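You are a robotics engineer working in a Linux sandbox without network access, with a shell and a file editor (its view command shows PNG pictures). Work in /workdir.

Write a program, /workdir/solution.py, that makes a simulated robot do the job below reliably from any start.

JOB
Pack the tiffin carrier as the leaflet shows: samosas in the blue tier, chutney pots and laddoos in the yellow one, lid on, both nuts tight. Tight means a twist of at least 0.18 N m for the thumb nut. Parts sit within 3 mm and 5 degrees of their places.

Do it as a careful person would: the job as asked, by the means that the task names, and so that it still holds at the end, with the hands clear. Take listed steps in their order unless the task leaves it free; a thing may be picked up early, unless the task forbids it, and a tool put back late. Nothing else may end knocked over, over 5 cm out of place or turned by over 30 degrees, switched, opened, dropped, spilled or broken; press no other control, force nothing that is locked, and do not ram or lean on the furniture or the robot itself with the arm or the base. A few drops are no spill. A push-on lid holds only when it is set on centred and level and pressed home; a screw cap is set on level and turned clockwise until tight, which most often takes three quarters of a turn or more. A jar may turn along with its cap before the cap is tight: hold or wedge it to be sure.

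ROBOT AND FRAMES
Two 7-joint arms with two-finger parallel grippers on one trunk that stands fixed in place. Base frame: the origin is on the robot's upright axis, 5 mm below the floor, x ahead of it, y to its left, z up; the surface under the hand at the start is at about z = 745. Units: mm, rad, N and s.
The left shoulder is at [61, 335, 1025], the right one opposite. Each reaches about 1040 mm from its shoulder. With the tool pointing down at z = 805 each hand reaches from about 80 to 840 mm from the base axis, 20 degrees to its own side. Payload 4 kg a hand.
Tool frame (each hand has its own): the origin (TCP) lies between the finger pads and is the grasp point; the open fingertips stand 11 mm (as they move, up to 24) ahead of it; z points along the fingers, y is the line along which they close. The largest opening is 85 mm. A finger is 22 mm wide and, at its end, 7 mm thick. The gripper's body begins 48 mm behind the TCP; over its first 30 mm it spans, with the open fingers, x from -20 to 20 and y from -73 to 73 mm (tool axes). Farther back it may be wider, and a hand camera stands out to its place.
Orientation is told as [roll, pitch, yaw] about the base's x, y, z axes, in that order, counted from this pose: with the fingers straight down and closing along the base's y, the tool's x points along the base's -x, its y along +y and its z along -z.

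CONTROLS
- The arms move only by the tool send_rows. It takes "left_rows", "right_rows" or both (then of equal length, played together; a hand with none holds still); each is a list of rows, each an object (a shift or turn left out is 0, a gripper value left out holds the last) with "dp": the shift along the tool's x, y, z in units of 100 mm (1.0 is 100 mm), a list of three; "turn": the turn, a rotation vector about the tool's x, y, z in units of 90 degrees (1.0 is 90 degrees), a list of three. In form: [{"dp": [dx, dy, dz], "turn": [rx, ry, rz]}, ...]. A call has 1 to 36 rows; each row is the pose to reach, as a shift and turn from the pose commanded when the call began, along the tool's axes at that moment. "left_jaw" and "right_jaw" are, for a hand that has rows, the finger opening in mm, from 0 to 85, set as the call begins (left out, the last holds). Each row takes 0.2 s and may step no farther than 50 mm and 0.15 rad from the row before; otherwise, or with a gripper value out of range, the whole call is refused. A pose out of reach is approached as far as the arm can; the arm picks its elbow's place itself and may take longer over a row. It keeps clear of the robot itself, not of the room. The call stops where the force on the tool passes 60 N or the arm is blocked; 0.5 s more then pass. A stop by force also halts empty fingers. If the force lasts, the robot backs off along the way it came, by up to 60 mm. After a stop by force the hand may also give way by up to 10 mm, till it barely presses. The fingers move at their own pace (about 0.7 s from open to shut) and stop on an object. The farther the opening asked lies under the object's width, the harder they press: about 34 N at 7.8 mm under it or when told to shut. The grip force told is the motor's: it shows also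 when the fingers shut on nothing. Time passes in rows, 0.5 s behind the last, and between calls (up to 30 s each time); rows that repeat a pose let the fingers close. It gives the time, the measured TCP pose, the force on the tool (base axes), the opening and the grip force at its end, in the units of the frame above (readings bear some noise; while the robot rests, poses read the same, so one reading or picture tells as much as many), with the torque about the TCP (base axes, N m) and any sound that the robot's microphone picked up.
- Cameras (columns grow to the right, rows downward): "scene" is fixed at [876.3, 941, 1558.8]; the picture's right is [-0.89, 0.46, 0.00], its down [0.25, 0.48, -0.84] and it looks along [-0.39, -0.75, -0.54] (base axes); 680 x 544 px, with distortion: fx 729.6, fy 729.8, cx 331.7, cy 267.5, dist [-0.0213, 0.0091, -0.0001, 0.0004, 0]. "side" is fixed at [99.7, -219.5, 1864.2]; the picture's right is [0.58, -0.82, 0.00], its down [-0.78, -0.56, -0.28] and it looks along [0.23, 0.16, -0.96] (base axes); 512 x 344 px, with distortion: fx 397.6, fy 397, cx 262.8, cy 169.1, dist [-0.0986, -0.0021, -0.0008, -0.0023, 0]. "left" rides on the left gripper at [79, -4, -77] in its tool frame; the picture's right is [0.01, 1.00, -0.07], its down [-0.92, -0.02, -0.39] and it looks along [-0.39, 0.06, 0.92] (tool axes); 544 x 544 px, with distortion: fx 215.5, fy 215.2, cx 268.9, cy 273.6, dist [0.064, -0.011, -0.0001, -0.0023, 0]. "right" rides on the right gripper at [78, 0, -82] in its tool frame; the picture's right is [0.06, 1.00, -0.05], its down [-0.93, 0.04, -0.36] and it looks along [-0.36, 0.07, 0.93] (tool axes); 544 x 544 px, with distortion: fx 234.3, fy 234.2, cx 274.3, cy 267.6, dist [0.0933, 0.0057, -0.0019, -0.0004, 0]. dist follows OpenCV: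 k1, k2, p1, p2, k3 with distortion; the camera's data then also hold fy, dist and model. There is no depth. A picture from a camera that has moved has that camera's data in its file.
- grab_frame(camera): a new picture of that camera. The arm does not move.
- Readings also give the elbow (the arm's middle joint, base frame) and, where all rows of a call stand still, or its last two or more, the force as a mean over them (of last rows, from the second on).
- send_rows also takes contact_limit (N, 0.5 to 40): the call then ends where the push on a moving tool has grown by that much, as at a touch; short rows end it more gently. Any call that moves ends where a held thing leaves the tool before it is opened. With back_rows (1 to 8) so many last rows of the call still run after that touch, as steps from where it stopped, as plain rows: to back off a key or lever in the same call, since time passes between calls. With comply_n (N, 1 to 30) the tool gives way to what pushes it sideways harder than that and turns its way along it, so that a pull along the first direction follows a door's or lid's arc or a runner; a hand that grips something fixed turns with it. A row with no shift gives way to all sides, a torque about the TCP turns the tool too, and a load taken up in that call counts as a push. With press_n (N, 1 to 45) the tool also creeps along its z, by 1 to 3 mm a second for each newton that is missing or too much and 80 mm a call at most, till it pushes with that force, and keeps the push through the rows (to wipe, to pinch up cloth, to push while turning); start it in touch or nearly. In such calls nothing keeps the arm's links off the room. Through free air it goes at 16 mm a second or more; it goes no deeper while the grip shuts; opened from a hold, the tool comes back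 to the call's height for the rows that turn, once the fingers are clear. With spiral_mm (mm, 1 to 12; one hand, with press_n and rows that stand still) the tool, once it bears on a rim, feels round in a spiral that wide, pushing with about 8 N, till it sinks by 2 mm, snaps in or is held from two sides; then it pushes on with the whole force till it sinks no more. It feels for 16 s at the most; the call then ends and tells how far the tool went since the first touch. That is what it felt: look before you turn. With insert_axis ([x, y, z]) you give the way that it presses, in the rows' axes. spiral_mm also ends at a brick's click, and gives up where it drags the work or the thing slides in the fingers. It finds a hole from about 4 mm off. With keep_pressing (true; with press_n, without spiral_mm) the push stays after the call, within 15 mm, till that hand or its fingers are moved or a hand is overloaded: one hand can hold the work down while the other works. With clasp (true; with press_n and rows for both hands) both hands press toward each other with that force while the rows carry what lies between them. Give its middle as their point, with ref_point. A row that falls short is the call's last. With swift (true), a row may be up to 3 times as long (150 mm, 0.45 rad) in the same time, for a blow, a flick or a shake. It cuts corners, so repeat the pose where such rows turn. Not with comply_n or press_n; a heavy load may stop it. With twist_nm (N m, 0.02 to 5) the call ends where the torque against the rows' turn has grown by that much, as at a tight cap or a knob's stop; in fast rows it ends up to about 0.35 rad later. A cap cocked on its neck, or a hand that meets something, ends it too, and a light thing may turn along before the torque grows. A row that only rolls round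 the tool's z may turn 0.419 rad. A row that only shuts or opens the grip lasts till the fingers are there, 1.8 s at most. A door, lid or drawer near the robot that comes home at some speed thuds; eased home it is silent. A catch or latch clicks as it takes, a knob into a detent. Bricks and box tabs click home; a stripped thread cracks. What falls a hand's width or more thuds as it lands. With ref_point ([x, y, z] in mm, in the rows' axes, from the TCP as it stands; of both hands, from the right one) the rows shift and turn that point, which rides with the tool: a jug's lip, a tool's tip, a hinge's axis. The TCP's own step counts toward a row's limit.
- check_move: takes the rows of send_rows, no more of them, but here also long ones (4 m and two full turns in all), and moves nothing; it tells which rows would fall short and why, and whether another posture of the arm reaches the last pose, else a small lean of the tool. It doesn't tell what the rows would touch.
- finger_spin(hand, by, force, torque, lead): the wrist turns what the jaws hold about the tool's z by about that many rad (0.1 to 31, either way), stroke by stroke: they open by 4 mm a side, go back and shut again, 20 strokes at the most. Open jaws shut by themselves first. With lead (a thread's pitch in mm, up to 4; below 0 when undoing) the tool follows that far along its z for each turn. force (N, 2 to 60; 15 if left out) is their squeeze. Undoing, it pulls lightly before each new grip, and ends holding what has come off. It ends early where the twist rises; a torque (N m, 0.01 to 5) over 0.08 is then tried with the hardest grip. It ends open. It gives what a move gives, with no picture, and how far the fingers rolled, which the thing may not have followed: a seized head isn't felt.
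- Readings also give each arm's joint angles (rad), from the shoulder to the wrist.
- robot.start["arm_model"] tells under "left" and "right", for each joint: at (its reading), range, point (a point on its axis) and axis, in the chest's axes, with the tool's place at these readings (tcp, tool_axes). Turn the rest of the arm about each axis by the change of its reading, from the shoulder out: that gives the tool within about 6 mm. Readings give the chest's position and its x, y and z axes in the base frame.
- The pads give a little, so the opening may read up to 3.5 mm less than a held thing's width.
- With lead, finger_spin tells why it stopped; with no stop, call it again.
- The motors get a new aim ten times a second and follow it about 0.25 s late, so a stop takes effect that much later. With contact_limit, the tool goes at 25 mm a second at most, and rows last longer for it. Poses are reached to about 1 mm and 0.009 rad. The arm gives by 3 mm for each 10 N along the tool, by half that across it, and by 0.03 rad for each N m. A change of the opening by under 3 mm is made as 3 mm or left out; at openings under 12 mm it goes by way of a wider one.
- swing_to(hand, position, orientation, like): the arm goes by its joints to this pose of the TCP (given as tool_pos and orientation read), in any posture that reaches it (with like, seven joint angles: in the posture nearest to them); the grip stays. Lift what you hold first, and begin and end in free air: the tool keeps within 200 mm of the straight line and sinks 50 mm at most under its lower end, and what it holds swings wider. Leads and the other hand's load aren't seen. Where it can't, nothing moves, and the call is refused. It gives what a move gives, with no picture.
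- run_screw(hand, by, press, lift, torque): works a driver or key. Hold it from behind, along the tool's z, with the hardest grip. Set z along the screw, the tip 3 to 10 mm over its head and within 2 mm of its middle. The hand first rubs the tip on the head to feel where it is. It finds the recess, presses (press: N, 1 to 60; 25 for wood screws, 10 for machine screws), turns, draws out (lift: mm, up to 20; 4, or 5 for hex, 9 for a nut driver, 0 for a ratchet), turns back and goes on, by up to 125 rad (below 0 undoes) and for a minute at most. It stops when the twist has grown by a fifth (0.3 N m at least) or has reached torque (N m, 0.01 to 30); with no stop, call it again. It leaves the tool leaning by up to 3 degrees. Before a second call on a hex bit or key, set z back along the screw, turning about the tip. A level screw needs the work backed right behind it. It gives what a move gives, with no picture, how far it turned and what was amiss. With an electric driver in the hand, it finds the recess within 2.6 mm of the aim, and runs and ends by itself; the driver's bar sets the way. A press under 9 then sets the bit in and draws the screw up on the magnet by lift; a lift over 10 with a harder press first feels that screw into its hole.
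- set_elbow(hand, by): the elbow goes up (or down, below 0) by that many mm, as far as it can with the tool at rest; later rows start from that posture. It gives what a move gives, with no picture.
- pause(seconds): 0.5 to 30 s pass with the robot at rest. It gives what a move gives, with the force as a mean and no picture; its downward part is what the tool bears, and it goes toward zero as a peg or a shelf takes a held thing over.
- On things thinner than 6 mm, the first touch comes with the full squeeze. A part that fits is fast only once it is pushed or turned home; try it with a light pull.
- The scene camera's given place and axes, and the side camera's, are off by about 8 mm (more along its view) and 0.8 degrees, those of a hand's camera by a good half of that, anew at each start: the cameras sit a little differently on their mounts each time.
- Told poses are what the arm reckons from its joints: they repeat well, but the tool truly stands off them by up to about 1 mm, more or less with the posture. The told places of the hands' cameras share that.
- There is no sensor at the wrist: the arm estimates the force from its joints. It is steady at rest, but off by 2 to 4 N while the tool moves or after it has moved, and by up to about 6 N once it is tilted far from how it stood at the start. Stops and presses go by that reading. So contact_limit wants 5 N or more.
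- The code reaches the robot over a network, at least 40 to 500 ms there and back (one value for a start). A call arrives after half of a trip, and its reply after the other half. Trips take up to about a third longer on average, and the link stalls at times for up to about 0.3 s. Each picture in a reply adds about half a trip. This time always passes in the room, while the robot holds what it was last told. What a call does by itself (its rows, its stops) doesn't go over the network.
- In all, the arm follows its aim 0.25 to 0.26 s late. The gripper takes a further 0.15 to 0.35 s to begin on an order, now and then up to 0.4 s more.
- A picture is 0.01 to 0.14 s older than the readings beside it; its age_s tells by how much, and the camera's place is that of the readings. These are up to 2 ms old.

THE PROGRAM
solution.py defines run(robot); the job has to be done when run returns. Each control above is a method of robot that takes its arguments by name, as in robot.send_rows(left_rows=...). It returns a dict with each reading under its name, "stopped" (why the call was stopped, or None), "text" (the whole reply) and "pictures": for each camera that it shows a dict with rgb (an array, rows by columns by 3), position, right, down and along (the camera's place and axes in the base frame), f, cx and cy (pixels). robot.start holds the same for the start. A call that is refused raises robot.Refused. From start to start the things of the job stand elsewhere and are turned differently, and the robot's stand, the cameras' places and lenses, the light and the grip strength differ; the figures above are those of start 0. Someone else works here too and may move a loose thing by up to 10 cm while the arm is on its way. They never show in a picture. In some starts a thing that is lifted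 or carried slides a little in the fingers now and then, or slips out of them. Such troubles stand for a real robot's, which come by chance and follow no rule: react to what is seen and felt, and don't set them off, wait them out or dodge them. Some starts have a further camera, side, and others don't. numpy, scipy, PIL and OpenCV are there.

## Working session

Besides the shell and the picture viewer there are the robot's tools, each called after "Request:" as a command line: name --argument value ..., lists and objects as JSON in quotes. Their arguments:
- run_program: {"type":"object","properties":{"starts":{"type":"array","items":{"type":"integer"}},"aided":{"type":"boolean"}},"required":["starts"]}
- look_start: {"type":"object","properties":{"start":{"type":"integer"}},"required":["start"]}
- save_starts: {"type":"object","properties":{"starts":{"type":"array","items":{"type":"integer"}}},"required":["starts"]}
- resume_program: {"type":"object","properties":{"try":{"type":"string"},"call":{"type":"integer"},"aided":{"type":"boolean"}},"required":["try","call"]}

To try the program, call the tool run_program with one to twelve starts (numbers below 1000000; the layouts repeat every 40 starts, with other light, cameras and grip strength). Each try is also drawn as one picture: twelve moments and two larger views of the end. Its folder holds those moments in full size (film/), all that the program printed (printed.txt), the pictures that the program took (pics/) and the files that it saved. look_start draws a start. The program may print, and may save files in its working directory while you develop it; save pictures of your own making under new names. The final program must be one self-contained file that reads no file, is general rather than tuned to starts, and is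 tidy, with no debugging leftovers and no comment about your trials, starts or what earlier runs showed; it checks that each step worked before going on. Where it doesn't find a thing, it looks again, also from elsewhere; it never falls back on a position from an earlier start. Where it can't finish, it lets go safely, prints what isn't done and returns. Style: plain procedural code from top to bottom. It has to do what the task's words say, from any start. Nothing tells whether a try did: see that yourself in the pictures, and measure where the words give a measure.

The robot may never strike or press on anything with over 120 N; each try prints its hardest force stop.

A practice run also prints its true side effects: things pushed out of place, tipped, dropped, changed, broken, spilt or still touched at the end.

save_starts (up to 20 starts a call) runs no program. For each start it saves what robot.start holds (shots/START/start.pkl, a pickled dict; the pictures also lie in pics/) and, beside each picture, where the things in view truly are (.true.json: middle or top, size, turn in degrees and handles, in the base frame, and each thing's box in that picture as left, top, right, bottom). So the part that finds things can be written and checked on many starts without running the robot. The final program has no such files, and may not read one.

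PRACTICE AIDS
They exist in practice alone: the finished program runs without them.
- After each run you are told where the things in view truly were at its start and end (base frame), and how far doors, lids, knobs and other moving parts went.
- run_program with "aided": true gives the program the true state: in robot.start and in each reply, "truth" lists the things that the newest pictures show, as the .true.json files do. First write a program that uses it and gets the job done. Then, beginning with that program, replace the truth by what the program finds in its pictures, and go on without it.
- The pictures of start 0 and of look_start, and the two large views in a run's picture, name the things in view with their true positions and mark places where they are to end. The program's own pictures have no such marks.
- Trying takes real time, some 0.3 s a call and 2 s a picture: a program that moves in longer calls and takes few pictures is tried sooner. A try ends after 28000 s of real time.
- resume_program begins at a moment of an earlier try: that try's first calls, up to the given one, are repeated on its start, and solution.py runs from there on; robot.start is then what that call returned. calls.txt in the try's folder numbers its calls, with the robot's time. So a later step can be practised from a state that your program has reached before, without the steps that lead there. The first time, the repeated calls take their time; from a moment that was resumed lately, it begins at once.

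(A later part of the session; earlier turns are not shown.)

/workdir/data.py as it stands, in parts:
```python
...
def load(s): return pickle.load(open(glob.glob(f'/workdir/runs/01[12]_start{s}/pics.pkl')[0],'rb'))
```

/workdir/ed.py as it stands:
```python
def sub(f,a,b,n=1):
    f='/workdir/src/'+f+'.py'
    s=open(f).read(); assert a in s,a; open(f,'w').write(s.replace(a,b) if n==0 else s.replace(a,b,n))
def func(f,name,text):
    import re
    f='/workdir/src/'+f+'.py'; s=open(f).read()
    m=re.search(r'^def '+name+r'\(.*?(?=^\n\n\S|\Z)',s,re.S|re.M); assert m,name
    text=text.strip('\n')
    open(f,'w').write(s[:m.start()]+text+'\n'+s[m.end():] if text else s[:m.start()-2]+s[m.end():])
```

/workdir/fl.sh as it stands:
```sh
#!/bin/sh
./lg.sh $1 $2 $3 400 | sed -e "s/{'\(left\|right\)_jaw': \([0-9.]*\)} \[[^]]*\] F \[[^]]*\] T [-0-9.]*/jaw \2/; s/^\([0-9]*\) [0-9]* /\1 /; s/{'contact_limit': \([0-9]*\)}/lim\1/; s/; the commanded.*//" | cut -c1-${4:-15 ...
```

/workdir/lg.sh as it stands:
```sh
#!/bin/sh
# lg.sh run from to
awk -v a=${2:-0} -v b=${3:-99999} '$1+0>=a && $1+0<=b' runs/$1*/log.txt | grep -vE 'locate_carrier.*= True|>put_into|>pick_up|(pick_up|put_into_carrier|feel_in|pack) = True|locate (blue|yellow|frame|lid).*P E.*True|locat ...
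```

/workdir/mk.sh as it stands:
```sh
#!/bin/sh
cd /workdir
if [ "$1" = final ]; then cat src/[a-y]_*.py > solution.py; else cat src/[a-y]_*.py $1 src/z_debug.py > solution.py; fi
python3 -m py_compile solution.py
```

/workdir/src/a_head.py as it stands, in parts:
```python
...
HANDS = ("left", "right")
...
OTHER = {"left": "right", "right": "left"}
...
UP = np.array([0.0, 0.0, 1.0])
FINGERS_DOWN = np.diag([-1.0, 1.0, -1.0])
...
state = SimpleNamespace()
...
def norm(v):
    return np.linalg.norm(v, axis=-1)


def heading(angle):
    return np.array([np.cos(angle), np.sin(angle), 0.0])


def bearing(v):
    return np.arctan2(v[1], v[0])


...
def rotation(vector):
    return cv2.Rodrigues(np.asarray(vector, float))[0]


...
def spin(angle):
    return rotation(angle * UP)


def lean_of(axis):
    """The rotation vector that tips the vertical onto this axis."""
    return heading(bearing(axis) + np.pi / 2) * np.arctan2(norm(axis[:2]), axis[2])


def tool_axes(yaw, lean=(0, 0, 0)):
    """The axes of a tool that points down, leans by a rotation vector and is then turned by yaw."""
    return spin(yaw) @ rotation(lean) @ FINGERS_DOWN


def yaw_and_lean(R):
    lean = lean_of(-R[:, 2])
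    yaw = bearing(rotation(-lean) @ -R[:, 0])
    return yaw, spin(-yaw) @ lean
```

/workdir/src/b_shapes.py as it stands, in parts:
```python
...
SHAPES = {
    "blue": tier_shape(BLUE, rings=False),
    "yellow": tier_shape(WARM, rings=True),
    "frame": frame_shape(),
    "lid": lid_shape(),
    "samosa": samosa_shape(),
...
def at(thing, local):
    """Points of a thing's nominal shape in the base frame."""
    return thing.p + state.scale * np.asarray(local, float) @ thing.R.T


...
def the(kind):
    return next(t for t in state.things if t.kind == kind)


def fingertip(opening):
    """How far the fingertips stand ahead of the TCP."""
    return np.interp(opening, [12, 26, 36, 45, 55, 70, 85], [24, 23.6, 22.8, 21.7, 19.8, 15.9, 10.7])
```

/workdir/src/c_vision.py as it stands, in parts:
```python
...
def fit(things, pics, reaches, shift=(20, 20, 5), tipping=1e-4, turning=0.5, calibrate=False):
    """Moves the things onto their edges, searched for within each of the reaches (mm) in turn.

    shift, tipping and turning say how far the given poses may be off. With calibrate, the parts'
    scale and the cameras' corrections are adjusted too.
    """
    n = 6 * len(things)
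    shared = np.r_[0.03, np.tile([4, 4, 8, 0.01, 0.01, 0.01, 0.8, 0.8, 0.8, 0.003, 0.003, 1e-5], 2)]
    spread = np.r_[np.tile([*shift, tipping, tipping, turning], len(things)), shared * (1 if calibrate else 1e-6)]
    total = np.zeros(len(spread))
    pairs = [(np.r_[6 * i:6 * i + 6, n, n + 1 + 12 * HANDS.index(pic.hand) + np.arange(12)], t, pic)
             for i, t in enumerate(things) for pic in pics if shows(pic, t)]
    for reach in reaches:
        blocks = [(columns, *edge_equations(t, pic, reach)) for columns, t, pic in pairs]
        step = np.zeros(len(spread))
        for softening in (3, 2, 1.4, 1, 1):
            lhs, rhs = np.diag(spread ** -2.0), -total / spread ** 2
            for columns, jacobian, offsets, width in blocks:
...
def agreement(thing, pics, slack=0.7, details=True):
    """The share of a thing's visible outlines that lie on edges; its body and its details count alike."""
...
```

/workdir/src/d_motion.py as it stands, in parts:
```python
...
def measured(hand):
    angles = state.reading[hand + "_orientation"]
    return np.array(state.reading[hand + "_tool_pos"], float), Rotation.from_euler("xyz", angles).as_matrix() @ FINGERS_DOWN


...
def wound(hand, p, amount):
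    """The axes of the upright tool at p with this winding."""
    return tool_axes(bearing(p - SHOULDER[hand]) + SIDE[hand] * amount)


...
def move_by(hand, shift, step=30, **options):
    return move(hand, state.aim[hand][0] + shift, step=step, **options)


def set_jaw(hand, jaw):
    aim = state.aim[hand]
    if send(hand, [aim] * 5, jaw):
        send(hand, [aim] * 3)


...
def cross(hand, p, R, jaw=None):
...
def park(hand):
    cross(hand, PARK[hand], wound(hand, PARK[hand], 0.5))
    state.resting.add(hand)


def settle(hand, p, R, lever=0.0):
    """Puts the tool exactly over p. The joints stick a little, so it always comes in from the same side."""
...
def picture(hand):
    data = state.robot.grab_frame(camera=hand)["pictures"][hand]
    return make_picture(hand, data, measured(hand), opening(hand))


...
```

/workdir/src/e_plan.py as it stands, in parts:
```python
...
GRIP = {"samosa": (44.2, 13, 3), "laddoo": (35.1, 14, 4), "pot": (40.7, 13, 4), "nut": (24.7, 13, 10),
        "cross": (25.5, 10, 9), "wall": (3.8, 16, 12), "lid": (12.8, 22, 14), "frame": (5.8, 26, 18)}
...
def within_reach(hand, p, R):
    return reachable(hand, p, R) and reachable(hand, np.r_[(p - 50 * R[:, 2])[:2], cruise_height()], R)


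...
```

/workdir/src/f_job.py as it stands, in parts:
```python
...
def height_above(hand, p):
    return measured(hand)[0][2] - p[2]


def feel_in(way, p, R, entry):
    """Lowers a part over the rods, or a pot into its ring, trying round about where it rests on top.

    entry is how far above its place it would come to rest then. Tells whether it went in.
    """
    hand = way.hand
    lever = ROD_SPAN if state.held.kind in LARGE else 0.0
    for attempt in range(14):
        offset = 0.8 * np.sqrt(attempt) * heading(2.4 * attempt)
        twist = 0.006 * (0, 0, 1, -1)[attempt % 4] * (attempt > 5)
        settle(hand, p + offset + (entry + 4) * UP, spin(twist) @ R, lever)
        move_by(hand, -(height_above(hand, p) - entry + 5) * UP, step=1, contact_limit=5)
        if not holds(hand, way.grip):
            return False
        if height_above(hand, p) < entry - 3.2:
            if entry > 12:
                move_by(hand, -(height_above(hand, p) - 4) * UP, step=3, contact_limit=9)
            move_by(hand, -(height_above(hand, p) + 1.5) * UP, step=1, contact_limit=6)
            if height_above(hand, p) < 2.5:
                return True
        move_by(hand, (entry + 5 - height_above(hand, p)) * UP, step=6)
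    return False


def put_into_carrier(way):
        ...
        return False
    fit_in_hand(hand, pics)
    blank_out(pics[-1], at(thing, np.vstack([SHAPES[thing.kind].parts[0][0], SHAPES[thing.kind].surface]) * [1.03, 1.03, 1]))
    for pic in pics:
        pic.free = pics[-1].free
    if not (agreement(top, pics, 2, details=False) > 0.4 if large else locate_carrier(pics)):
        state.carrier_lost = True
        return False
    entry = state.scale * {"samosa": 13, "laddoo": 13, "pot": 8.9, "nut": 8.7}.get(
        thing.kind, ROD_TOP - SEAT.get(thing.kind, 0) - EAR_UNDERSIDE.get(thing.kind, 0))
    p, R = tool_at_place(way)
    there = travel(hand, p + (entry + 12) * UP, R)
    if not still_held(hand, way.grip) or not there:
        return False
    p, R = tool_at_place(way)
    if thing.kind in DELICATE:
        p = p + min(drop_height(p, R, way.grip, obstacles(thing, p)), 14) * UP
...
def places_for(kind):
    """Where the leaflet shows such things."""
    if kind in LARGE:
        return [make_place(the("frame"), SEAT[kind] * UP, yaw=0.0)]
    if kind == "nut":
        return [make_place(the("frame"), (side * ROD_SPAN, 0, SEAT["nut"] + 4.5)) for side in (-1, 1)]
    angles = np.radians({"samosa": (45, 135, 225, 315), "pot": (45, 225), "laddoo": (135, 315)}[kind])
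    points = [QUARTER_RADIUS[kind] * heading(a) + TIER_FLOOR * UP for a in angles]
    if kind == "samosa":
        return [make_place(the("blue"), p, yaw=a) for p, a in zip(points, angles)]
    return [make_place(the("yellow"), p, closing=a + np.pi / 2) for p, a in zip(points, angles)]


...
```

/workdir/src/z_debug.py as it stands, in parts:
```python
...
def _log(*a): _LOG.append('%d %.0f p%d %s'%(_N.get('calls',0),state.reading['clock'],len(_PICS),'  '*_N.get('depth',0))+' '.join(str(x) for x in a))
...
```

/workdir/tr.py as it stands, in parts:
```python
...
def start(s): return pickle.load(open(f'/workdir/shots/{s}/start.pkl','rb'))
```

```bash
cd /workdir && ./fl.sh 015_start1 0 99999 150 | grep -A45 -m1 -E '>feel_in' | grep -vE 'fit_in_hand|^--' | head -50; for r in 019_start9 019_start7; do ./fl.sh $r 0 99999 220 | grep -E 'inspect'; done
```

```text
97 p35 >feel_in way(right c19 cross lean0.00 to frame[587.5 -34.4 763.4]) [587.2 -34.9 792.9] 73.23098874037454
98 p35 settle right [587.2 -34.9 870.2] 86.0 = None e[0.1 -0. 0.1] [2.8 -6. 2.7]
99 p35 . r lim5 [587.3, -34.8, 861.1] F [-0.6, -0.9, -2.1] T 0.03 w 25.5 73.6 
100 p35 . r lim9 [587.5, -34.8, 796.5] F [-0.2, -0.5, -1.2] T 0.01 w 25.5 73.7 
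101 p35 . r lim6 [587.6, -34.6, 796.2] F [0.7, -0.3, -2.0] T 0.04 w 25.5 73.3 STOP 7 (right hand): contact
103 p35 settle right [586.7 -34.4 870.2] 86.0 = None e[0. -0. 0.] [1.8 -2.5 2.7]
104 p35 . r lim5 [586.6, -34.0, 860.4] F [1.2, -1.1, -1.9] T 0.13 w 25.5 74.0 
105 p35 . r lim9 [586.7, -34.3, 797.3] F [-0.1, -1.1, -2.0] T -0.05 w 25.5 73.7 
106 p35 . r lim6 [587.1, -33.7, 796.4] F [-0.1, -0.5, -2.4] T 0.01 w 25.5 73.8 STOP 6 (right hand): contact
108 p35 settle right [587.3 -36. 870.2] 86.0 = None e[-0.2 -0.1 -0.5] [-1.5 2.9 1.7]
109 p35 . r lim5 [587.6, -36.2, 861.2] F [1.1, 0.5, -1.5] T 0.13 w 25.5 73.8 
110 p35 . r lim9 [587.0, -36.6, 796.9] F [-0.3, -0.1, -1.6] T 0.15 w 25.5 74.0 
111 p35 . r lim6 [588.0, -36.3, 795.9] F [0.6, -1.0, -0.3] T 0.12 w 25.5 73.8 STOP 6 (right hand): contact
117 p35 settle right [588.1 -33.8 870.2] 86.0 = None e[-0.5 -0.3 -0.9] [-3.7 4.9 -4.3]
118 p35 . r lim5 [588.5, -34.4, 867.0] F [0.6, 0.1, -3.1] T 0.01 w 25.5 74.3 STOP 7 (right hand): contact
124 p35 settle right [585.7 -35.2 870.2] 86.0 = None e[0.6 0.2 -0.3] [-10.9 -3.4 -7.3]
125 p35 . r lim5 [585.7, -35.2, 861.4] F [0.5, -1.3, -1.2] T 0.08 w 25.5 73.6 
126 p35 . r lim9 [586.4, -35.2, 797.0] F [0.4, -0.1, -1.6] T 0.09 w 25.5 74.0 
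127 p35 . r lim6 [586.3, -35.4, 795.9] F [0.6, -0.9, -1.3] T 0.06 w 25.5 74.0 STOP 5 (right hand): contact
132 p35 settle right [588.8 -35.9 870.2] 86.0 = None e[0.1 -0.1 0.3] [-9.6 -1.9 -0.3]
133 p35 . r lim5 [588.7, -36.1, 860.7] F [0.4, 0.2, -1.0] T 0.01 w 25.5 73.2 
134 p35 . r lim9 [589.1, -36.2, 796.8] F [-0.2, -0.7, -1.5] T 0.05 w 25.5 74.4 
135 p35 . r lim6 [589.0, -36.0, 796.2] F [0.7, -0.2, -1.3] T 0.01 w 25.5 73.4 STOP 5 (right hand): contact
138 p35 settle right [586.7 -33. 870.2] 86.0 = None e[0.2 -0.2 0. ] [-10.5 0.1 -1.3]
139 p35 . r lim5 [586.5, -33.5, 861.4] F [0.9, -1.2, -1.4] T -0.02 w 25.5 73.9 
140 p35 . r lim9 [586.7, -34.4, 797.0] F [0.3, -1.0, -1.6] T 0.05 w 25.5 73.3 
141 p35 . r lim6 [586.9, -34.4, 796.0] F [0.5, 0.3, -1.1] T -0.01 w 25.5 73.6 STOP 5 (right hand): contact
147 p35 settle right [586.3 -36.8 870.2] 86.0 = None e[-0.5 -0. 0.4] [-6.5 4.7 0.7]
148 p35 . r lim5 [586.3, -36.2, 867.0] F [0.5, -0.3, -2.1] T 0.03 w 25.5 73.1 STOP 7 (right hand): contact
153 p35 settle right [589.4 -34.1 870.2] 86.0 = None e[0.1 0.1 -0.3] [1.4 3.1 1.7]
154 p35 . r lim5 [588.8, -34.3, 868.9] F [0.2, -1.0, -0.9] T 0.08 w 25.5 73.6 STOP 5 (right hand): contact
160 p35 settle right [585. -34. 870.2] 86.0 = None e[0.4 -0. -0.1] [5.4 -3. -0.3]
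161 p35 . r lim5 [584.7, -33.3, 861.6] F [-0.6, -0.7, -2.4] T 0.14 w 25.5 73.7 
162 p35 . r lim9 [584.8, -33.4, 797.0] F [-0.1, -0.9, -0.6] T 0.04 w 25.5 73.7 
163 p35 . r lim6 [585.0, -32.5, 796.2] F [1.2, -0.9, -2.0] T 0.16 w 25.5 73.7 STOP 6 (right hand): contact
169 p35 settle right [588.3 -37.2 870.2] 86.0 = None e[-0.4 -0.1 0.6] [5.2 -0.1 0.7]
170 p35 . r lim5 [588.2, -37.4, 868.9] F [-0.4, -0.4, -2.2] T 0.18 w 25.5 74.0 STOP 6 (right hand): contact
176 p35 settle right [588. -32.4 870.2] 86.0 = None e[0.6 -0.1 -0.3] [6.9 4.9 5.7]
177 p35 . r lim5 [588.1, -31.8, 860.7] F [0.0, -0.5, -1.3] T 0.1 w 25.5 73.7 
178 p35 . r lim9 [588.1, -31.6, 797.3] F [0.4, -1.0, -1.5] T 0.09 w 25.5 73.4 
179 p35 . r lim6 [588.4, -31.8, 796.6] F [0.2, -0.6, -1.5] T 0.04 w 25.5 73.8 STOP 6 (right hand): contact
185 p35 settle right [584.8 -36.3 870.2] 86.0 = None e[-0. -0.2 0. ] [3. 0.4 -2.3]
186 p35 . r lim5 [585.1, -36.5, 869.2] F [0.1, 0.2, -1.1] T 0.03 w 25.5 73.6 STOP 6 (right hand): contact
188 p35 settle right [590.1 -35.5 870.2] 86.0 = None e[-0.3 0.1 -0.2] [3.6 1.2 1.7]
189 p35 . r lim5 [589.8, -35.6, 869.1] F [0.0, -0.8, -0.8] T 0.05 w 25.5 73.8 STOP 5 (right hand): contact
190 p35 feel_in = False 
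86 p34 inspect right blue = None [-0. -0.6 0.4]P REL aim[-0.1 -0.9 -0.6] fall[0.6 0.5 0.3]
120 p43 inspect right samosa = None [-1.3 0.3 0.1]P REL aim[-0.2 -0.4 -8.3] fall[1.5 0.8 8.2]
148 p52 inspect right samosa = None [-1.6 -0.1 0.3]P [-1. 0. -0.5]- REL aim[0.5 1.2 -6.6] fall[0.9 -0.4 6.4]
211 p55 inspect right samosa = None [-1.9 -0. 0.8]P [-0.3 -1.1 -0.2]P
240 p64 inspect right samosa = None [-1.2 -0.3 -0.3]P [0.3 1.4 -0. ]P [-0.5 -1.1 0.1]P REL aim[-0.2 -0.3 -10.5] fall[-0.7 1.4 10.6]
293 p80 inspect right samosa = None [-1.2 -0.3 -0.5]P [-0.9 0.7 -0.1]P [0.2 1.6 0.2]P [-0.4 -0.9 -0. ]P REL aim[0.7 1. -11.3] fall[-1.2 0.1 11.4]
323 p88 inspect right yellow = None [-0.4 0.1 0.2]P REL aim[0.7 1.1 -0.3] fall[-0.7 -0.6 0.2]
351 p97 inspect right pot = None [0.3 0.6 -0.2]P REL aim[0.4 0.1 -1. ] fall[-0.6 0.5 1.2]
379 p106 inspect right pot = None [0.6 -0.1 -0.5]P [0.1 0.5 -0.2]P REL aim[0.1 0.7 -0.4] fall[-0.7 -0.5 0.9]
421 p117 inspect left laddoo = None [-0.2 -0.1 0.1]P REL aim[-0.5 -0.2 -0.9] fall[0.7 0.3 0.8]
482 p133 inspect left laddoo = None [0.2 0.1 -0.7]P [-0.1 -0.8 -1.3]P REL aim[-0.4 0.1 -0.6] fall[0.5 0.8 1.9]
511 p141 inspect left lid = None [0.1 0.2 0.1]P REL aim[0.7 0.3 -0.2] fall[-0.7 -0.1 0.1]
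570 p160 inspect right nut = None [-0.4 1.4 1.7]P REL aim[-0.3 -1.5 -1.6] fall[-0.1 0.1 -0. ]
600 p170 inspect right nut = None [-0.1 0.5 1.7]P [-0.9 -0.5 1.9]P REL aim[0.6 -0.2 -1.8] fall[0.3 -0.2 -0.1]
65 p26 inspect right blue = None [-0.1 -0. 0.4]P REL aim[-0.4 0.2 -0.6] fall[0.5 -0.1 0.2]
94 p35 inspect right samosa = None [-1.8 0. -0.1]P REL aim[-0.2 0.5 -7.9] fall[1.7 0.4 8. ]
127 p44 inspect right samosa = None [-1.4 0.3 -0.5]P [-1.4 -0.2 -0.6]P REL aim[1.2 0.4 -8.4] fall[-0. 0.4 9. ]
155 p53 inspect right samosa = None [-1.4 0.3 -0.7]P [-1.5 -0.1 -0.6]P [-0.8 -1.1 -0.4]P REL aim[-0. 0.2 -10.5] fall[1.2 -0.8 10.9]
188 p62 inspect right samosa = None [-1.3 0.1 -1.2]P [-1.2 -0.1 -0.8]P [-0.5 -0.9 -1.4]P [0.7 -2.1 -0.5]- REL aim[-0.1 0.3 -9.8] fall[-1.5 1.2 10.4]
265 p65 inspect right samosa = None [-1.6 -0. -0.6]P [-1.3 -0.2 -0.5]P [-0.5 -0.9 -0.8]P [-0.2 -1.9 -0.2]P
294 p73 inspect right yellow = None [-0.4 0.1 0.4]P REL aim[-0.3 0.3 -0.7] fall[0.1 0. 0.3]
330 p82 inspect right pot = None [0.6 0.7 -0.3]P REL aim[0. -0.6 -0.5] fall[-0.7 -0. 0.8]
366 p91 inspect left pot = None [-0.2 -0.4 -0.4]P [0.5 0.7 -0. ]P REL aim[0.7 -0.2 -0.2] fall[-0.5 0.6 0.5]
403 p102 inspect left laddoo = None [0.3 -0.4 -0.8]P REL aim[-0.2 0.2 -0.6] fall[-0.1 0.2 1.4]
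445 p111 inspect left laddoo = None [0.4 -0.2 -0.7]P [-0.2 -0.6 -0.7]P REL aim[-0.1 0.1 0.5] fall[0.3 -0.7 0.2]
474 p119 inspect left lid = None [0.1 -0.2 0.3]P REL aim[0.1 -0.2 -0.3] fall[0. 0.3 -0. ]
497 p125 inspect left nut = None [-0.7 0.6 2.7]P REL aim[0.6 0.1 -1.8] fall[0.4 0. -0.8]
521 p131 inspect left nut = None [-0.3 1.6 2.6]P [0. 0.6 2.8]P REL aim[0.8 -0.4 -2.2] fall[0.8 0.1 -0.3]
```

```bash
cd /workdir && cat x/soft3.py 2>/dev/null | head -30; ls x; tail -3 runs/019_start1/calls.txt runs/019_start7/calls.txt runs/019_start9/calls.txt 2>/dev/null || for r in 1 7 9; do tail -n 2 runs/019_start$r/calls.txt | cut -c1-150; done; ./fl.sh 019_start1 790 99999 150 | grep -E 'inspect|feel_in =' ; ls runs/019_start7 | head -30
```

```text
def init(robot):
    state.__dict__.update(robot=robot, reading=robot.start, resting=set(), white={}, scale=1.02, board=750.0,
                          correction={hand: np.zeros((4, 3)) for hand in HANDS}, things=[], stack=[], held=None,
                          setbacks=0, give={}, carrier_lost=False, random=np.random.default_rng(0))
    state.aim = {hand: measured(hand) for hand in HANDS}
OUT=[]
def close_on(hand, grip):
    o=[]; bad=0
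    for d in np.arange(0.6,3.4,0.3):
        for rows in (1,5):
            send(hand,[state.aim[hand]],grip.width+3); r=[]
            for k in range(2):
                s=send(hand,[state.aim[hand]]*(rows if k==0 else 1),grip.width-d if k==0 else None)
                r.append((grip.width-opening(hand),squeeze(hand),bool(s)))
            o.append((d,rows,r)); bad+=r[0][2] or r[1][2] or r[1][1]>17
        if bad>=2 or (bad and squeeze(hand)<.3) or (d>2.3 and squeeze(hand)<.2): break
    OUT.append((grip.name,hand[0],o))
    set_jaw(hand,grip.take)
_wr=within_reach
def within_reach(hand,p,R): return hand!=state.banned and _wr(hand,p,R)
def run(robot):
    init(robot); F=[]
    for h in HANDS: set_jaw(h,0); set_jaw(h,0); F.append(squeeze(h))
    first_look(); state.back = max(t.p[0] for t in state.things) + 45
    for kind in ('samosa','laddoo','pot','nut'):
        ts=sorted([t for t in state.things if t.kind==kind],key=lambda t:t.p[1])
        for i,t in enumerate([ts[0],ts[-1]]):
            n=len(OUT)
show3.py
soft.py
soft2.py
soft3.py
863 1274.8 s send_rows
864 1278.6 s send_rows
522 891.1 s send_rows
523 892.3 s send_rows
601 951.8 s send_rows
602 954.6 s send_rows
830 p169 feel_in = False 
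862 p178 inspect right nut = None [0.4 0.7 2.3]P [-0.3 1.5 2.4]P REL aim[1. -0.5 -2. ] fall[0.5 0.1 -0.5]
calls.txt
dbg.pkl
film
film.png
log.txt
pics
printed.txt
solution.py
state_265.pkl
state_294.pkl
state_366.pkl
state_38.pkl
state_445.pkl
state_474.pkl
state_65.pkl
```

```bash
cd /workdir && python3 - <<'E'
from ed import *
sub('c_vision',"""    spread = np.r_[np.tile([*shift, tipping, tipping, turning], len(things)), shared * (1 if calibrate else 1e-6)]
""","""    own = [[*shift, tipping, tipping, turning if SHAPES[t.kind].period else 1e-4] for t in things]
    spread = np.r_[np.ravel(own), shared * (1 if calibrate else 1e-6)]
""")
sub('f_job',"if height_above(hand, p) < 2.5:","if height_above(hand, p) < 5.5:")
sub('f_job','"""Lowers a part over the rods, or a pot into its ring, trying round about where it rests on top.','"""Lowers a part over the rods, trying round about where it comes to rest on their tips.')
sub('f_job','SEAT["nut"] + 4.5','SEAT["nut"] + 6')
sub('f_job','"nut": 8.7}','"nut": 7.8}')
sub('f_job','def run(robot):','''def nut_hold(nut, R):
    """The TCP's place with the fingertips round a nut on its rod, a little above the lid."""
    tip = np.r_[nut.p[:2], at(the("lid"), SHAPES["lid"].height * UP)[2] + 5]
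    slant = norm(lean_of(-R[:, 2]))
    return tip + 6 * np.tan(slant) * heading(bearing(R[:, 2])) - R[:, 2] * fingertip(GRIP["nut"][0])


def reach_for_nut(hand, nut, R):
    """Brings the open fingers round a nut; the other hand stays where it is. Tells whether they are there."""
    p = nut_hold(nut, R)
    state.resting.discard(hand)
    if not cross(hand, p - 50 * R[:, 2], R, 40) or agreement(nut, [picture(hand)], 2, details=False) < 0.4:
        return False
    settle(hand, p - 24 * R[:, 2], R)
    return not move_by(hand, 24 * R[:, 2], step=3, contact_limit=6)


def steadying_axes(hand, nut):
    """The axes of a hand that holds one nut and leans away, so that the other hand can turn freely."""
    outward = bearing(nut.p - the("lid").p)
    options = [rotation(lean * heading(outward + swing + np.pi / 2)) @ tool_axes(outward + swing + flip)
               for swing in (0, -0.35, 0.35) for lean, flip in ((0.45, np.pi), (0.6, np.pi), (0.8, 0))]
    options = [R for R in options if within_reach(hand, nut_hold(nut, R), R)]
    return options[state.setbacks % len(options)] if options else None


def run(robot):''')
E
cat > x/resume.py <<'E'

def resume(robot):
    import glob,pickle
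    best=None
    for f in sorted(glob.glob('/workdir/runs/*/state_*.pkl')+glob.glob('/workdir/runs/*/dbg.pkl'),reverse=True)[:400]:
        try: s=pickle.load(open(f,'rb'))
        except Exception: continue
        s=s[1] if isinstance(s,tuple) else s
        if isinstance(s,dict) and 'reading' in s and all(norm(np.subtract(s['reading'][h+'_tool_pos'],robot.start[h+'_tool_pos']))<1.5 for h in HANDS) and abs(s['reading']['clock']-robot.start['clock'])<3:
            best=s; break
    state.__dict__.update(best); state.robot=robot; state.reading=robot.start
    state.aim = {hand: measured(hand) for hand in HANDS}
E
cat x/resume.py > x/nut1.py; cat >> x/nut1.py <<'E'

def show(h):
    picture(h); _log('TRUE',[(q['name'][:6],q['centre'],q['yaw']) for q in _T['truth'] if 'nut' in q['name'] or 'lid' in q['name']])
def run(robot):
    resume(robot); state.setbacks=0
    nuts=dict(zip(HANDS,sorted((t for t in state.things if t.kind=='nut'),key=lambda t:-t.p[1])))
    hand='right'; o=OTHER[hand]
    R=steadying_axes(o,nuts[o]); _log('steady',yaw_and_lean(R),reach_for_nut(o,nuts[o],R))
    set_jaw(o,GRIP['nut'][0]*state.scale+2)
    _log('reach',reach_for_nut(hand,nuts[hand],wound(hand,nuts[hand].p,3.0)))
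    show(hand)
    for k in range(7):
        state.reading=robot.finger_spin(hand=hand,by=31,force=15,torque=0.3,lead=1)
        txt=state.reading['text']; _log(txt.split(']]')[-1]); show(hand)
        state.aim[hand]=measured(hand); p=nut_hold(nuts[hand],FINGERS_DOWN); _log(measured(hand)[0]-p,state.reading[hand+'_joint angles'][6])
        move_by(hand,-height_above(hand,p)*UP)
        if 'torque asked' in txt: break
    for tq in (0.3,0.3,0.4,0.5,0.7,1.0,1.4,2.0):
        state.reading=robot.finger_spin(hand=hand,by=3,force=15,torque=tq,lead=1)
        txt=state.reading['text']; _log(txt.split(']]')[-1]); show(hand)
E
./mk.sh x/nut1.py
```

```text
(no output)
```

Request:
resume_program --try "019_start1" --call 864 --aided true

```text
start 1: the program ran to its end; ended at 1633 s after 39 calls; force stops 0; side effects: tiffin lid is still touched; picture: runs/020_start1/film.png
truly, at the start (base frame, mm): tiffin frame middle [645.0, -99.0, 811.0], turned -85.0 degrees; blue tier middle [700.0, -450.0, 777.0], turned -176.0 degrees; yellow tier middle [670.0, 224.0, 777.0], turned -4.0 degrees; samosa middle [466.0, 78.0, 767.0], turned -121.0 degrees; samosa middle [487.0, -37.0, 767.0], turned -140.0 degrees; samosa middle [471.0, -124.0, 767.0], turned 28.0 degrees; samosa middle [470.0, -216.0, 767.0], turned -141.0 degrees; chutney pot middle [554.0, 135.0, 772.0], turned -83.0 degrees; laddoo middle [526.0, 326.0, 765.0], turned 171.0 degrees; chutney pot middle [431.0, 180.0, 772.0], turned -36.0 degrees; laddoo middle [428.0, 276.0, 772.0], turned -144.0 degrees; tiffin lid middle [478.0, -338.0, 776.0], turned -159.0 degrees; thumb nut middle [527.0, 48.0, 763.0], turned 72.0 degrees; thumb nut middle [751.0, -81.0, 763.0], turned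 -89.0 degrees; grey pastry board middle [591.0, -88.0, 752.0], turned -90.0 degrees
truly, at the end (base frame, mm): tiffin frame middle [585.0, -59.0, 811.0], turned -81.0 degrees; blue tier middle [584.0, -59.0, 785.0], turned -81.0 degrees; yellow tier middle [584.0, -60.0, 826.0], turned -81.0 degrees; samosa middle [626.0, -32.0, 779.0], turned -133.0 degrees; samosa middle [537.0, -48.0, 779.0], turned 138.0 degrees; samosa middle [614.0, -90.0, 779.0], turned 114.0 degrees; samosa middle [556.0, -91.0, 779.0], turned 23.0 degrees; chutney pot middle [548.0, -33.0, 826.0], turned 41.0 degrees; laddoo middle [568.0, -84.0, 825.0], turned 144.0 degrees; chutney pot middle [621.0, -88.0, 826.0], turned -67.0 degrees; laddoo middle [596.0, -3.0, 826.0], turned -153.0 degrees; tiffin lid middle [585.0, -61.0, 872.0], turned -81.0 degrees; thumb nut middle [569.0, -72.0, 865.0], turned 3.0 degrees; thumb nut middle [598.0, -148.0, 860.0], turned -47.0 degrees; grey pastry board middle [591.0, -88.0, 752.0], turned -90.0 degrees; tiffin carrier leaflet middle [939.0, 24.0, 872.0], turned -76.0 degrees
cpu 1 {'settle': 2}
```

```bash
cd /workdir && cut -c1-330 runs/020_start1/log.txt | grep -v '^$'
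```

```text
3 1288 p1 settle left [577.   71.2 899.4]  = None e[ 0.3 -0.1  0. ] [0.  0.  0.1]
4 1288 p1 . l {'contact_limit': 6} [577.2, 60.5, 878.0] F [0.0, -1.8, -0.1] T 0.19 w 39.5 0.1 
4 1290 p1 steady (np.float64(-1.5191294855849302), array([ 0. , -0.5,  0. ])) True
9 1299 p2 settle right [ 587.4 -125.9  904.1]  = None e[ 0.1 -0.2  0.6] [-0.8 -2.7 -3.2]
10 1299 p2 . r {'contact_limit': 6} [587.7, -126.7, 880.7] F [-1.0, -1.2, -1.2] T 0.17 w 39.9 0.0 
10 1302 p2 reach True
11 1302 p3 TRUE [('tiffin', [582.0, -36.0, 867.0], -88.0), ('thumb ', [578.0, 53.0, 867.0], -18.0), ('thumb ', [587.0, -126.0, 867.0], 18.0)]
12 1302 p3 . r {'hand': 'right', 'by': 31, 'force': 15, 'torque': 0.3, 'lead': 1} [587.2, -126.3, 879.5] F [0.2, -0.1, -0.7] T 0.11 w 38.5 0.1 fingers rolled: 16.057 strokes: 6
12 1367 p3 
fingers rolled: 16.057
strokes: 6
13 1367 p4 TRUE [('tiffin', [583.0, -37.0, 867.0], -87.0), ('thumb ', [578.0, 53.0, 867.0], -18.0), ('thumb ', [587.0, -126.0, 864.0], 176.0)]
13 1367 p4 [-0.2 -0.4 -0.6] -2.936
15 1368 p4 . r {'hand': 'right', 'by': 31, 'force': 15, 'torque': 0.3, 'lead': 1} [588.8, -126.5, 877.7] F [-0.1, -0.2, -0.4] T 0.1 w 38.5 0.1 fingers rolled: 12.566 strokes: 5
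15 1428 p4 
fingers rolled: 12.566
strokes: 5
16 1428 p5 TRUE [('tiffin', [583.0, -37.0, 867.0], -87.0), ('thumb ', [578.0, 53.0, 867.0], -18.0), ('thumb ', [588.0, -127.0, 862.0], 175.0)]
16 1428 p5 [ 1.4 -0.6 -2.4] -2.946
18 1429 p5 . r {'hand': 'right', 'by': 31, 'force': 15, 'torque': 0.3, 'lead': 1} [588.2, -126.4, 878.6] F [-0.4, -0.2, -0.7] T 0.1 w 38.5 0.1 fingers rolled: 12.566 strokes: 5
18 1489 p5 
fingers rolled: 12.566
strokes: 5
19 1489 p6 TRUE [('tiffin', [583.0, -37.0, 867.0], -87.0), ('thumb ', [578.0, 53.0, 867.0], -18.0), ('thumb ', [588.0, -126.0, 860.0], 175.0)]
19 1489 p6 [ 0.8 -0.5 -1.5] -2.95
21 1490 p6 . r {'hand': 'right', 'by': 31, 'force': 15, 'torque': 0.3, 'lead': 1} [587.2, -126.4, 879.8] F [-1.1, -0.6, -0.8] T 0.03 w 38.5 0.1 fingers rolled: 1.257 strokes: 3 stopped: the twist at the wrist rose to the torque asked for
21 1516 p6 
fingers rolled: 1.257
strokes: 3
stopped: the twist at the wrist rose to the torque asked for
22 1516 p7 TRUE [('tiffin', [583.0, -38.0, 870.0], -86.0), ('thumb ', [577.0, 53.0, 867.0], -18.0), ('thumb ', [589.0, -126.0, 860.0], 71.0)]
22 1516 p7 [-0.2 -0.5 -0.3] -1.787
24 1517 p7 . r {'hand': 'right', 'by': 3, 'force': 15, 'torque': 0.3, 'lead': 1} [587.3, -126.1, 880.3] F [-0.2, 0.1, -0.1] T 0.04 w 38.5 0.1 fingers rolled: 0.035 strokes: 2 stopped: the twist at the wrist rose to the torque asked for
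24 1529 p7 
fingers rolled: 0.035
strokes: 2
stopped: the twist at the wrist rose to the torque asked for
25 1529 p8 TRUE [('tiffin', [582.0, -37.0, 870.0], -87.0), ('thumb ', [577.0, 53.0, 867.0], -18.0), ('thumb ', [588.0, -126.0, 860.0], 67.0)]
26 1529 p8 . r {'hand': 'right', 'by': 3, 'force': 15, 'torque': 0.3, 'lead': 1} [587.1, -126.4, 880.7] F [0.2, -1.3, -1.0] T 0.03 w 38.5 0.0 fingers rolled: 0.017 strokes: 2 stopped: the twist at the wrist rose to the torque asked for
26 1542 p8 
fingers rolled: 0.017
strokes: 2
stopped: the twist at the wrist rose to the torque asked for
27 1542 p9 TRUE [('tiffin', [582.0, -37.0, 870.0], -87.0), ('thumb ', [576.0, 54.0, 867.0], -18.0), ('thumb ', [588.0, -125.0, 860.0], 62.0)]
28 1542 p9 . r {'hand': 'right', 'by': 3, 'force': 15, 'torque': 0.4, 'lead': 1} [586.2, -126.5, 881.0] F [0.2, -0.8, -0.1] T 0.04 w 38.8 0.0 fingers rolled: 0.035 strokes: 2 stopped: the twist at the wrist rose to the torque asked for
28 1554 p9 
fingers rolled: 0.035
strokes: 2
stopped: the twist at the wrist rose to the torque asked for
29 1554 p10 TRUE [('tiffin', [582.0, -36.0, 870.0], -87.0), ('thumb ', [579.0, 55.0, 867.0], -19.0), ('thumb ', [587.0, -125.0, 860.0], 58.0)]
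30 1554 p10 . r {'hand': 'right', 'by': 3, 'force': 15, 'torque': 0.5, 'lead': 1} [585.5, -125.4, 881.1] F [0.2, -0.3, 0.1] T 0.07 w 38.8 0.1 fingers rolled: 0.017 strokes: 2 stopped: the twist at the wrist rose to the torque asked for
30 1567 p10 
fingers rolled: 0.017
strokes: 2
stopped: the twist at the wrist rose to the torque asked for
31 1567 p11 TRUE [('tiffin', [581.0, -35.0, 870.0], -87.0), ('thumb ', [576.0, 56.0, 867.0], -18.0), ('thumb ', [587.0, -124.0, 860.0], 51.0)]
32 1567 p11 . r {'hand': 'right', 'by': 3, 'force': 15, 'torque': 0.7, 'lead': 1} [583.3, -121.1, 879.6] F [0.3, 0.1, -0.7] T 0.13 w 38.5 0.0 fingers rolled: 3.002 strokes: 3
32 1594 p11 
fingers rolled: 3.002
strokes: 3
33 1594 p12 TRUE [('tiffin', [580.0, -38.0, 874.0], -90.0), ('thumb ', [579.0, 48.0, 875.0], -10.0), ('thumb ', [579.0, -125.0, 859.0], -58.0)]
34 1594 p12 . r {'hand': 'right', 'by': 3, 'force': 15, 'torque': 1.0, 'lead': 1} [581.6, -118.4, 878.9] F [-0.4, -0.7, -0.1] T 0.21 w 0.0 41.3 fingers rolled: 1.187 strokes: 2 stopped: the grip shut on nothing
34 1628 p12 
fingers rolled: 1.187
strokes: 2
stopped: the grip shut on nothing
35 1628 p13 TRUE [('tiffin', [585.0, -61.0, 873.0], -81.0), ('thumb ', [563.0, -48.0, 867.0], 3.0), ('thumb ', [598.0, -148.0, 860.0], -47.0)]
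36 1628 p13 . r {'hand': 'right', 'by': 3, 'force': 15, 'torque': 1.4, 'lead': 1} [581.6, -118.4, 878.9] F [-0.4, -0.6, -0.2] T 0.21 w 0.0 41.9 fingers rolled: 0.0 strokes: 0 stopped: the jaws are shut, and hold nothing
36 1630 p13 
fingers rolled: 0.0
strokes: 0
stopped: the jaws are shut, and hold nothing
37 1630 p14 TRUE [('tiffin', [585.0, -61.0, 872.0], -81.0), ('thumb ', [566.0, -60.0, 866.0], 3.0), ('thumb ', [598.0, -148.0, 860.0], -47.0)]
38 1630 p14 . r {'hand': 'right', 'by': 3, 'force': 15, 'torque': 2.0, 'lead': 1} [581.6, -118.4, 878.9] F [-0.5, -0.7, -0.3] T 0.21 w 0.0 41.7 fingers rolled: 0.0 strokes: 0 stopped: the jaws are shut, and hold nothing
38 1632 p14 
fingers rolled: 0.0
strokes: 0
stopped: the jaws are shut, and hold nothing
39 1632 p15 TRUE [('tiffin', [585.0, -61.0, 872.0], -81.0), ('thumb ', [569.0, -72.0, 865.0], 3.0), ('thumb ', [598.0, -148.0, 860.0], -47.0)]
```

View /workdir/runs/020_start1/film.png

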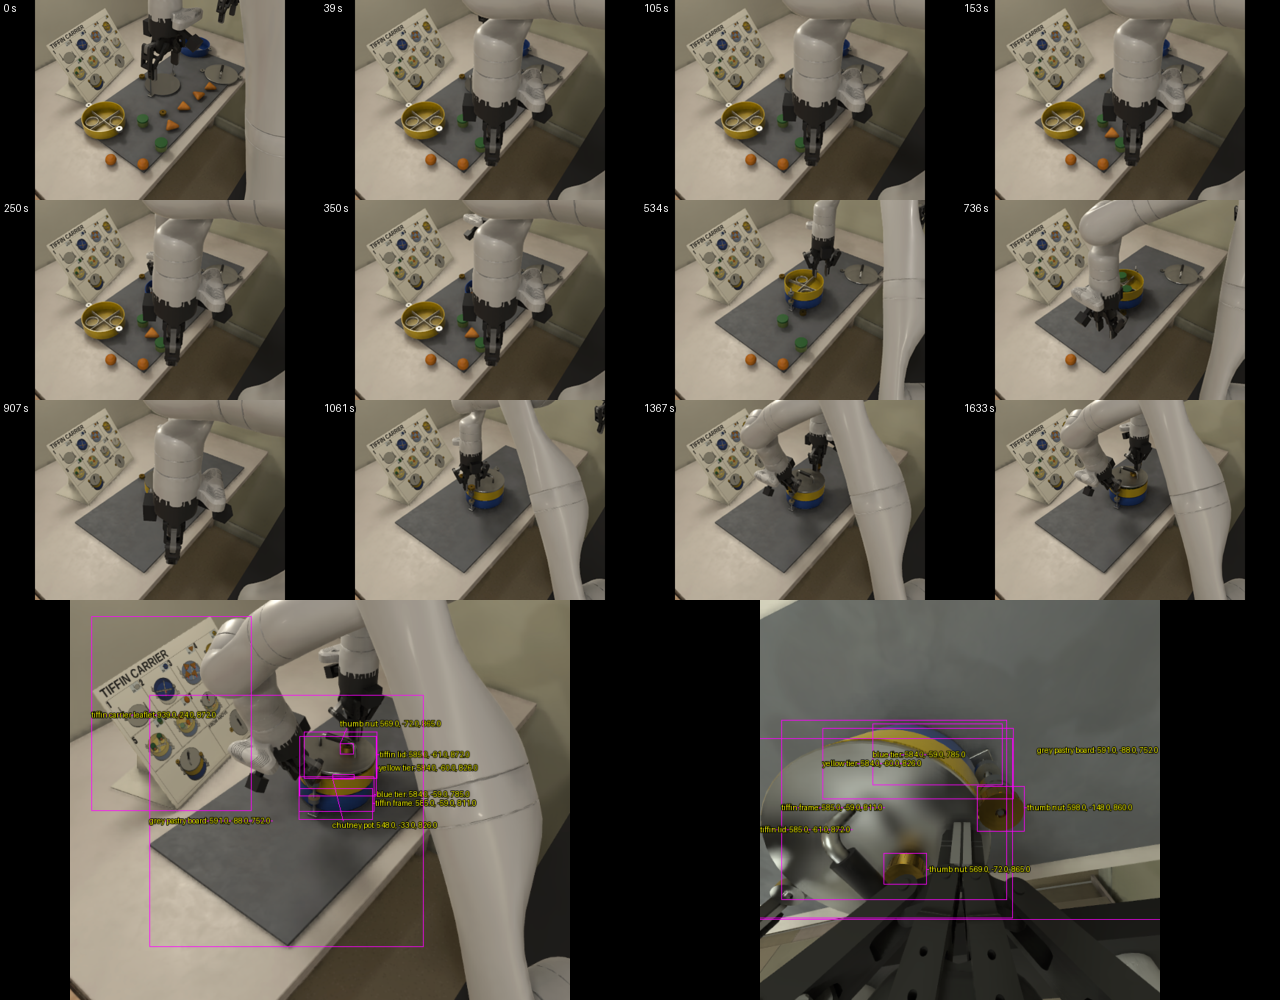

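```bash
cd /workdir && cat x/resume.py > x/nut1.py; cat >> x/nut1.py <<'E'

def show(h):
    state.robot.grab_frame(camera=h); tr=state.robot.r.grab_frame(camera='scene')['truth']; f=[q for q in tr if 'frame' in q['name']][0]; Rf=spin(np.radians(f['yaw']))
    _log('TRUE',f['centre'],f['yaw'],[(q['centre'][2],q['yaw'],q['tilt']) for q in tr if 'nut' in q['name'] or 'lid' in q['name']],
      *[((np.array(q['centre'])-f['centre'])@Rf)[:2].round() for q in tr if q['name'] in ('samosa','laddoo')])
def setup(hand,nuts):
    o=OTHER[hand]
    for h in HANDS:
        if h not in state.resting:
            state.aim[h]=measured(h); set_jaw(h,40); move_by(h,-30*state.aim[h][1][:,2],step=8)
    for h in HANDS: park(h)
    R=steadying_axes(o,nuts[o]); _log('steady',reach_for_nut(o,nuts[o],R))
    set_jaw(o,GRIP['nut'][0]*state.scale+2)
    _log('reach',reach_for_nut(hand,nuts[hand],wound(hand,nuts[hand].p,3.0)))
def sp(hand,nuts,**k):
    state.reading=state.robot.finger_spin(hand=hand,lead=1,**k); txt=state.reading['text']; show(hand)
    state.aim[hand]=measured(hand); p=nut_hold(nuts[hand],FINGERS_DOWN)
    move_by(hand,-height_above(hand,p)*UP)
    return 'stopped' in txt
def run(robot):
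    resume(robot); state.setbacks=0
    nuts=dict(zip(HANDS,sorted((t for t in state.things if t.kind=='nut'),key=lambda t:-t.p[1])))
    setup('right',nuts); show('right')
    for k in range(2): sp('right',nuts,by=12.5,force=15)
    setup('left',nuts)
    for k in range(6):
        if sp('left',nuts,by=12.5,force=15): break
    setup('right',nuts)
    for k in range(4):
        if sp('right',nuts,by=12.5,force=15): break
    for tq in (0.12,0.2,0.3,0.3,0.4): sp('right',nuts,by=3,force=15,torque=tq)
    setup('left',nuts)
    for tq in (0.12,0.2,0.3,0.3,0.4,0.5,0.6,0.7,0.85,1.0): sp('left',nuts,by=1.5,force=15,torque=tq)
E
./mk.sh x/nut1.py
```

```text
(no output)
```

Request:
resume_program --try "019_start1" --call 864 --aided true

```text
start 1: the program ran to its end; ended at 1945 s after 149 calls; force stops 0; side effects: tiffin nut is still touched; picture: runs/021_start1/film.png
truly, at the start (base frame, mm): tiffin frame middle [645.0, -99.0, 811.0], turned -85.0 degrees; blue tier middle [700.0, -450.0, 777.0], turned -176.0 degrees; yellow tier middle [670.0, 224.0, 777.0], turned -4.0 degrees; samosa middle [466.0, 78.0, 767.0], turned -121.0 degrees; samosa middle [487.0, -37.0, 767.0], turned -140.0 degrees; samosa middle [471.0, -124.0, 767.0], turned 28.0 degrees; samosa middle [470.0, -216.0, 767.0], turned -141.0 degrees; chutney pot middle [554.0, 135.0, 772.0], turned -83.0 degrees; laddoo middle [526.0, 326.0, 765.0], turned 171.0 degrees; chutney pot middle [431.0, 180.0, 772.0], turned -36.0 degrees; laddoo middle [428.0, 276.0, 772.0], turned -144.0 degrees; tiffin lid middle [478.0, -338.0, 776.0], turned -159.0 degrees; thumb nut middle [527.0, 48.0, 763.0], turned 72.0 degrees; thumb nut middle [751.0, -81.0, 763.0], turned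 -89.0 degrees; grey pastry board middle [591.0, -88.0, 752.0], turned -90.0 degrees
truly, at the end (base frame, mm): tiffin frame middle [665.0, 26.0, 811.0], turned -15.0 degrees; blue tier middle [664.0, 25.0, 785.0], turned -16.0 degrees; yellow tier middle [666.0, 26.0, 826.0], turned -15.0 degrees; tiffin lid middle [664.0, 25.0, 867.0], turned -16.0 degrees; thumb nut middle [578.0, 50.0, 858.0], turned 47.0 degrees; thumb nut middle [751.0, 2.0, 863.0], turned 97.0 degrees; grey pastry board middle [591.0, -88.0, 752.0], turned -90.0 degrees; tiffin carrier leaflet middle [939.0, 24.0, 872.0], turned -76.0 degrees
cpu 1 {'settle': 3}
```

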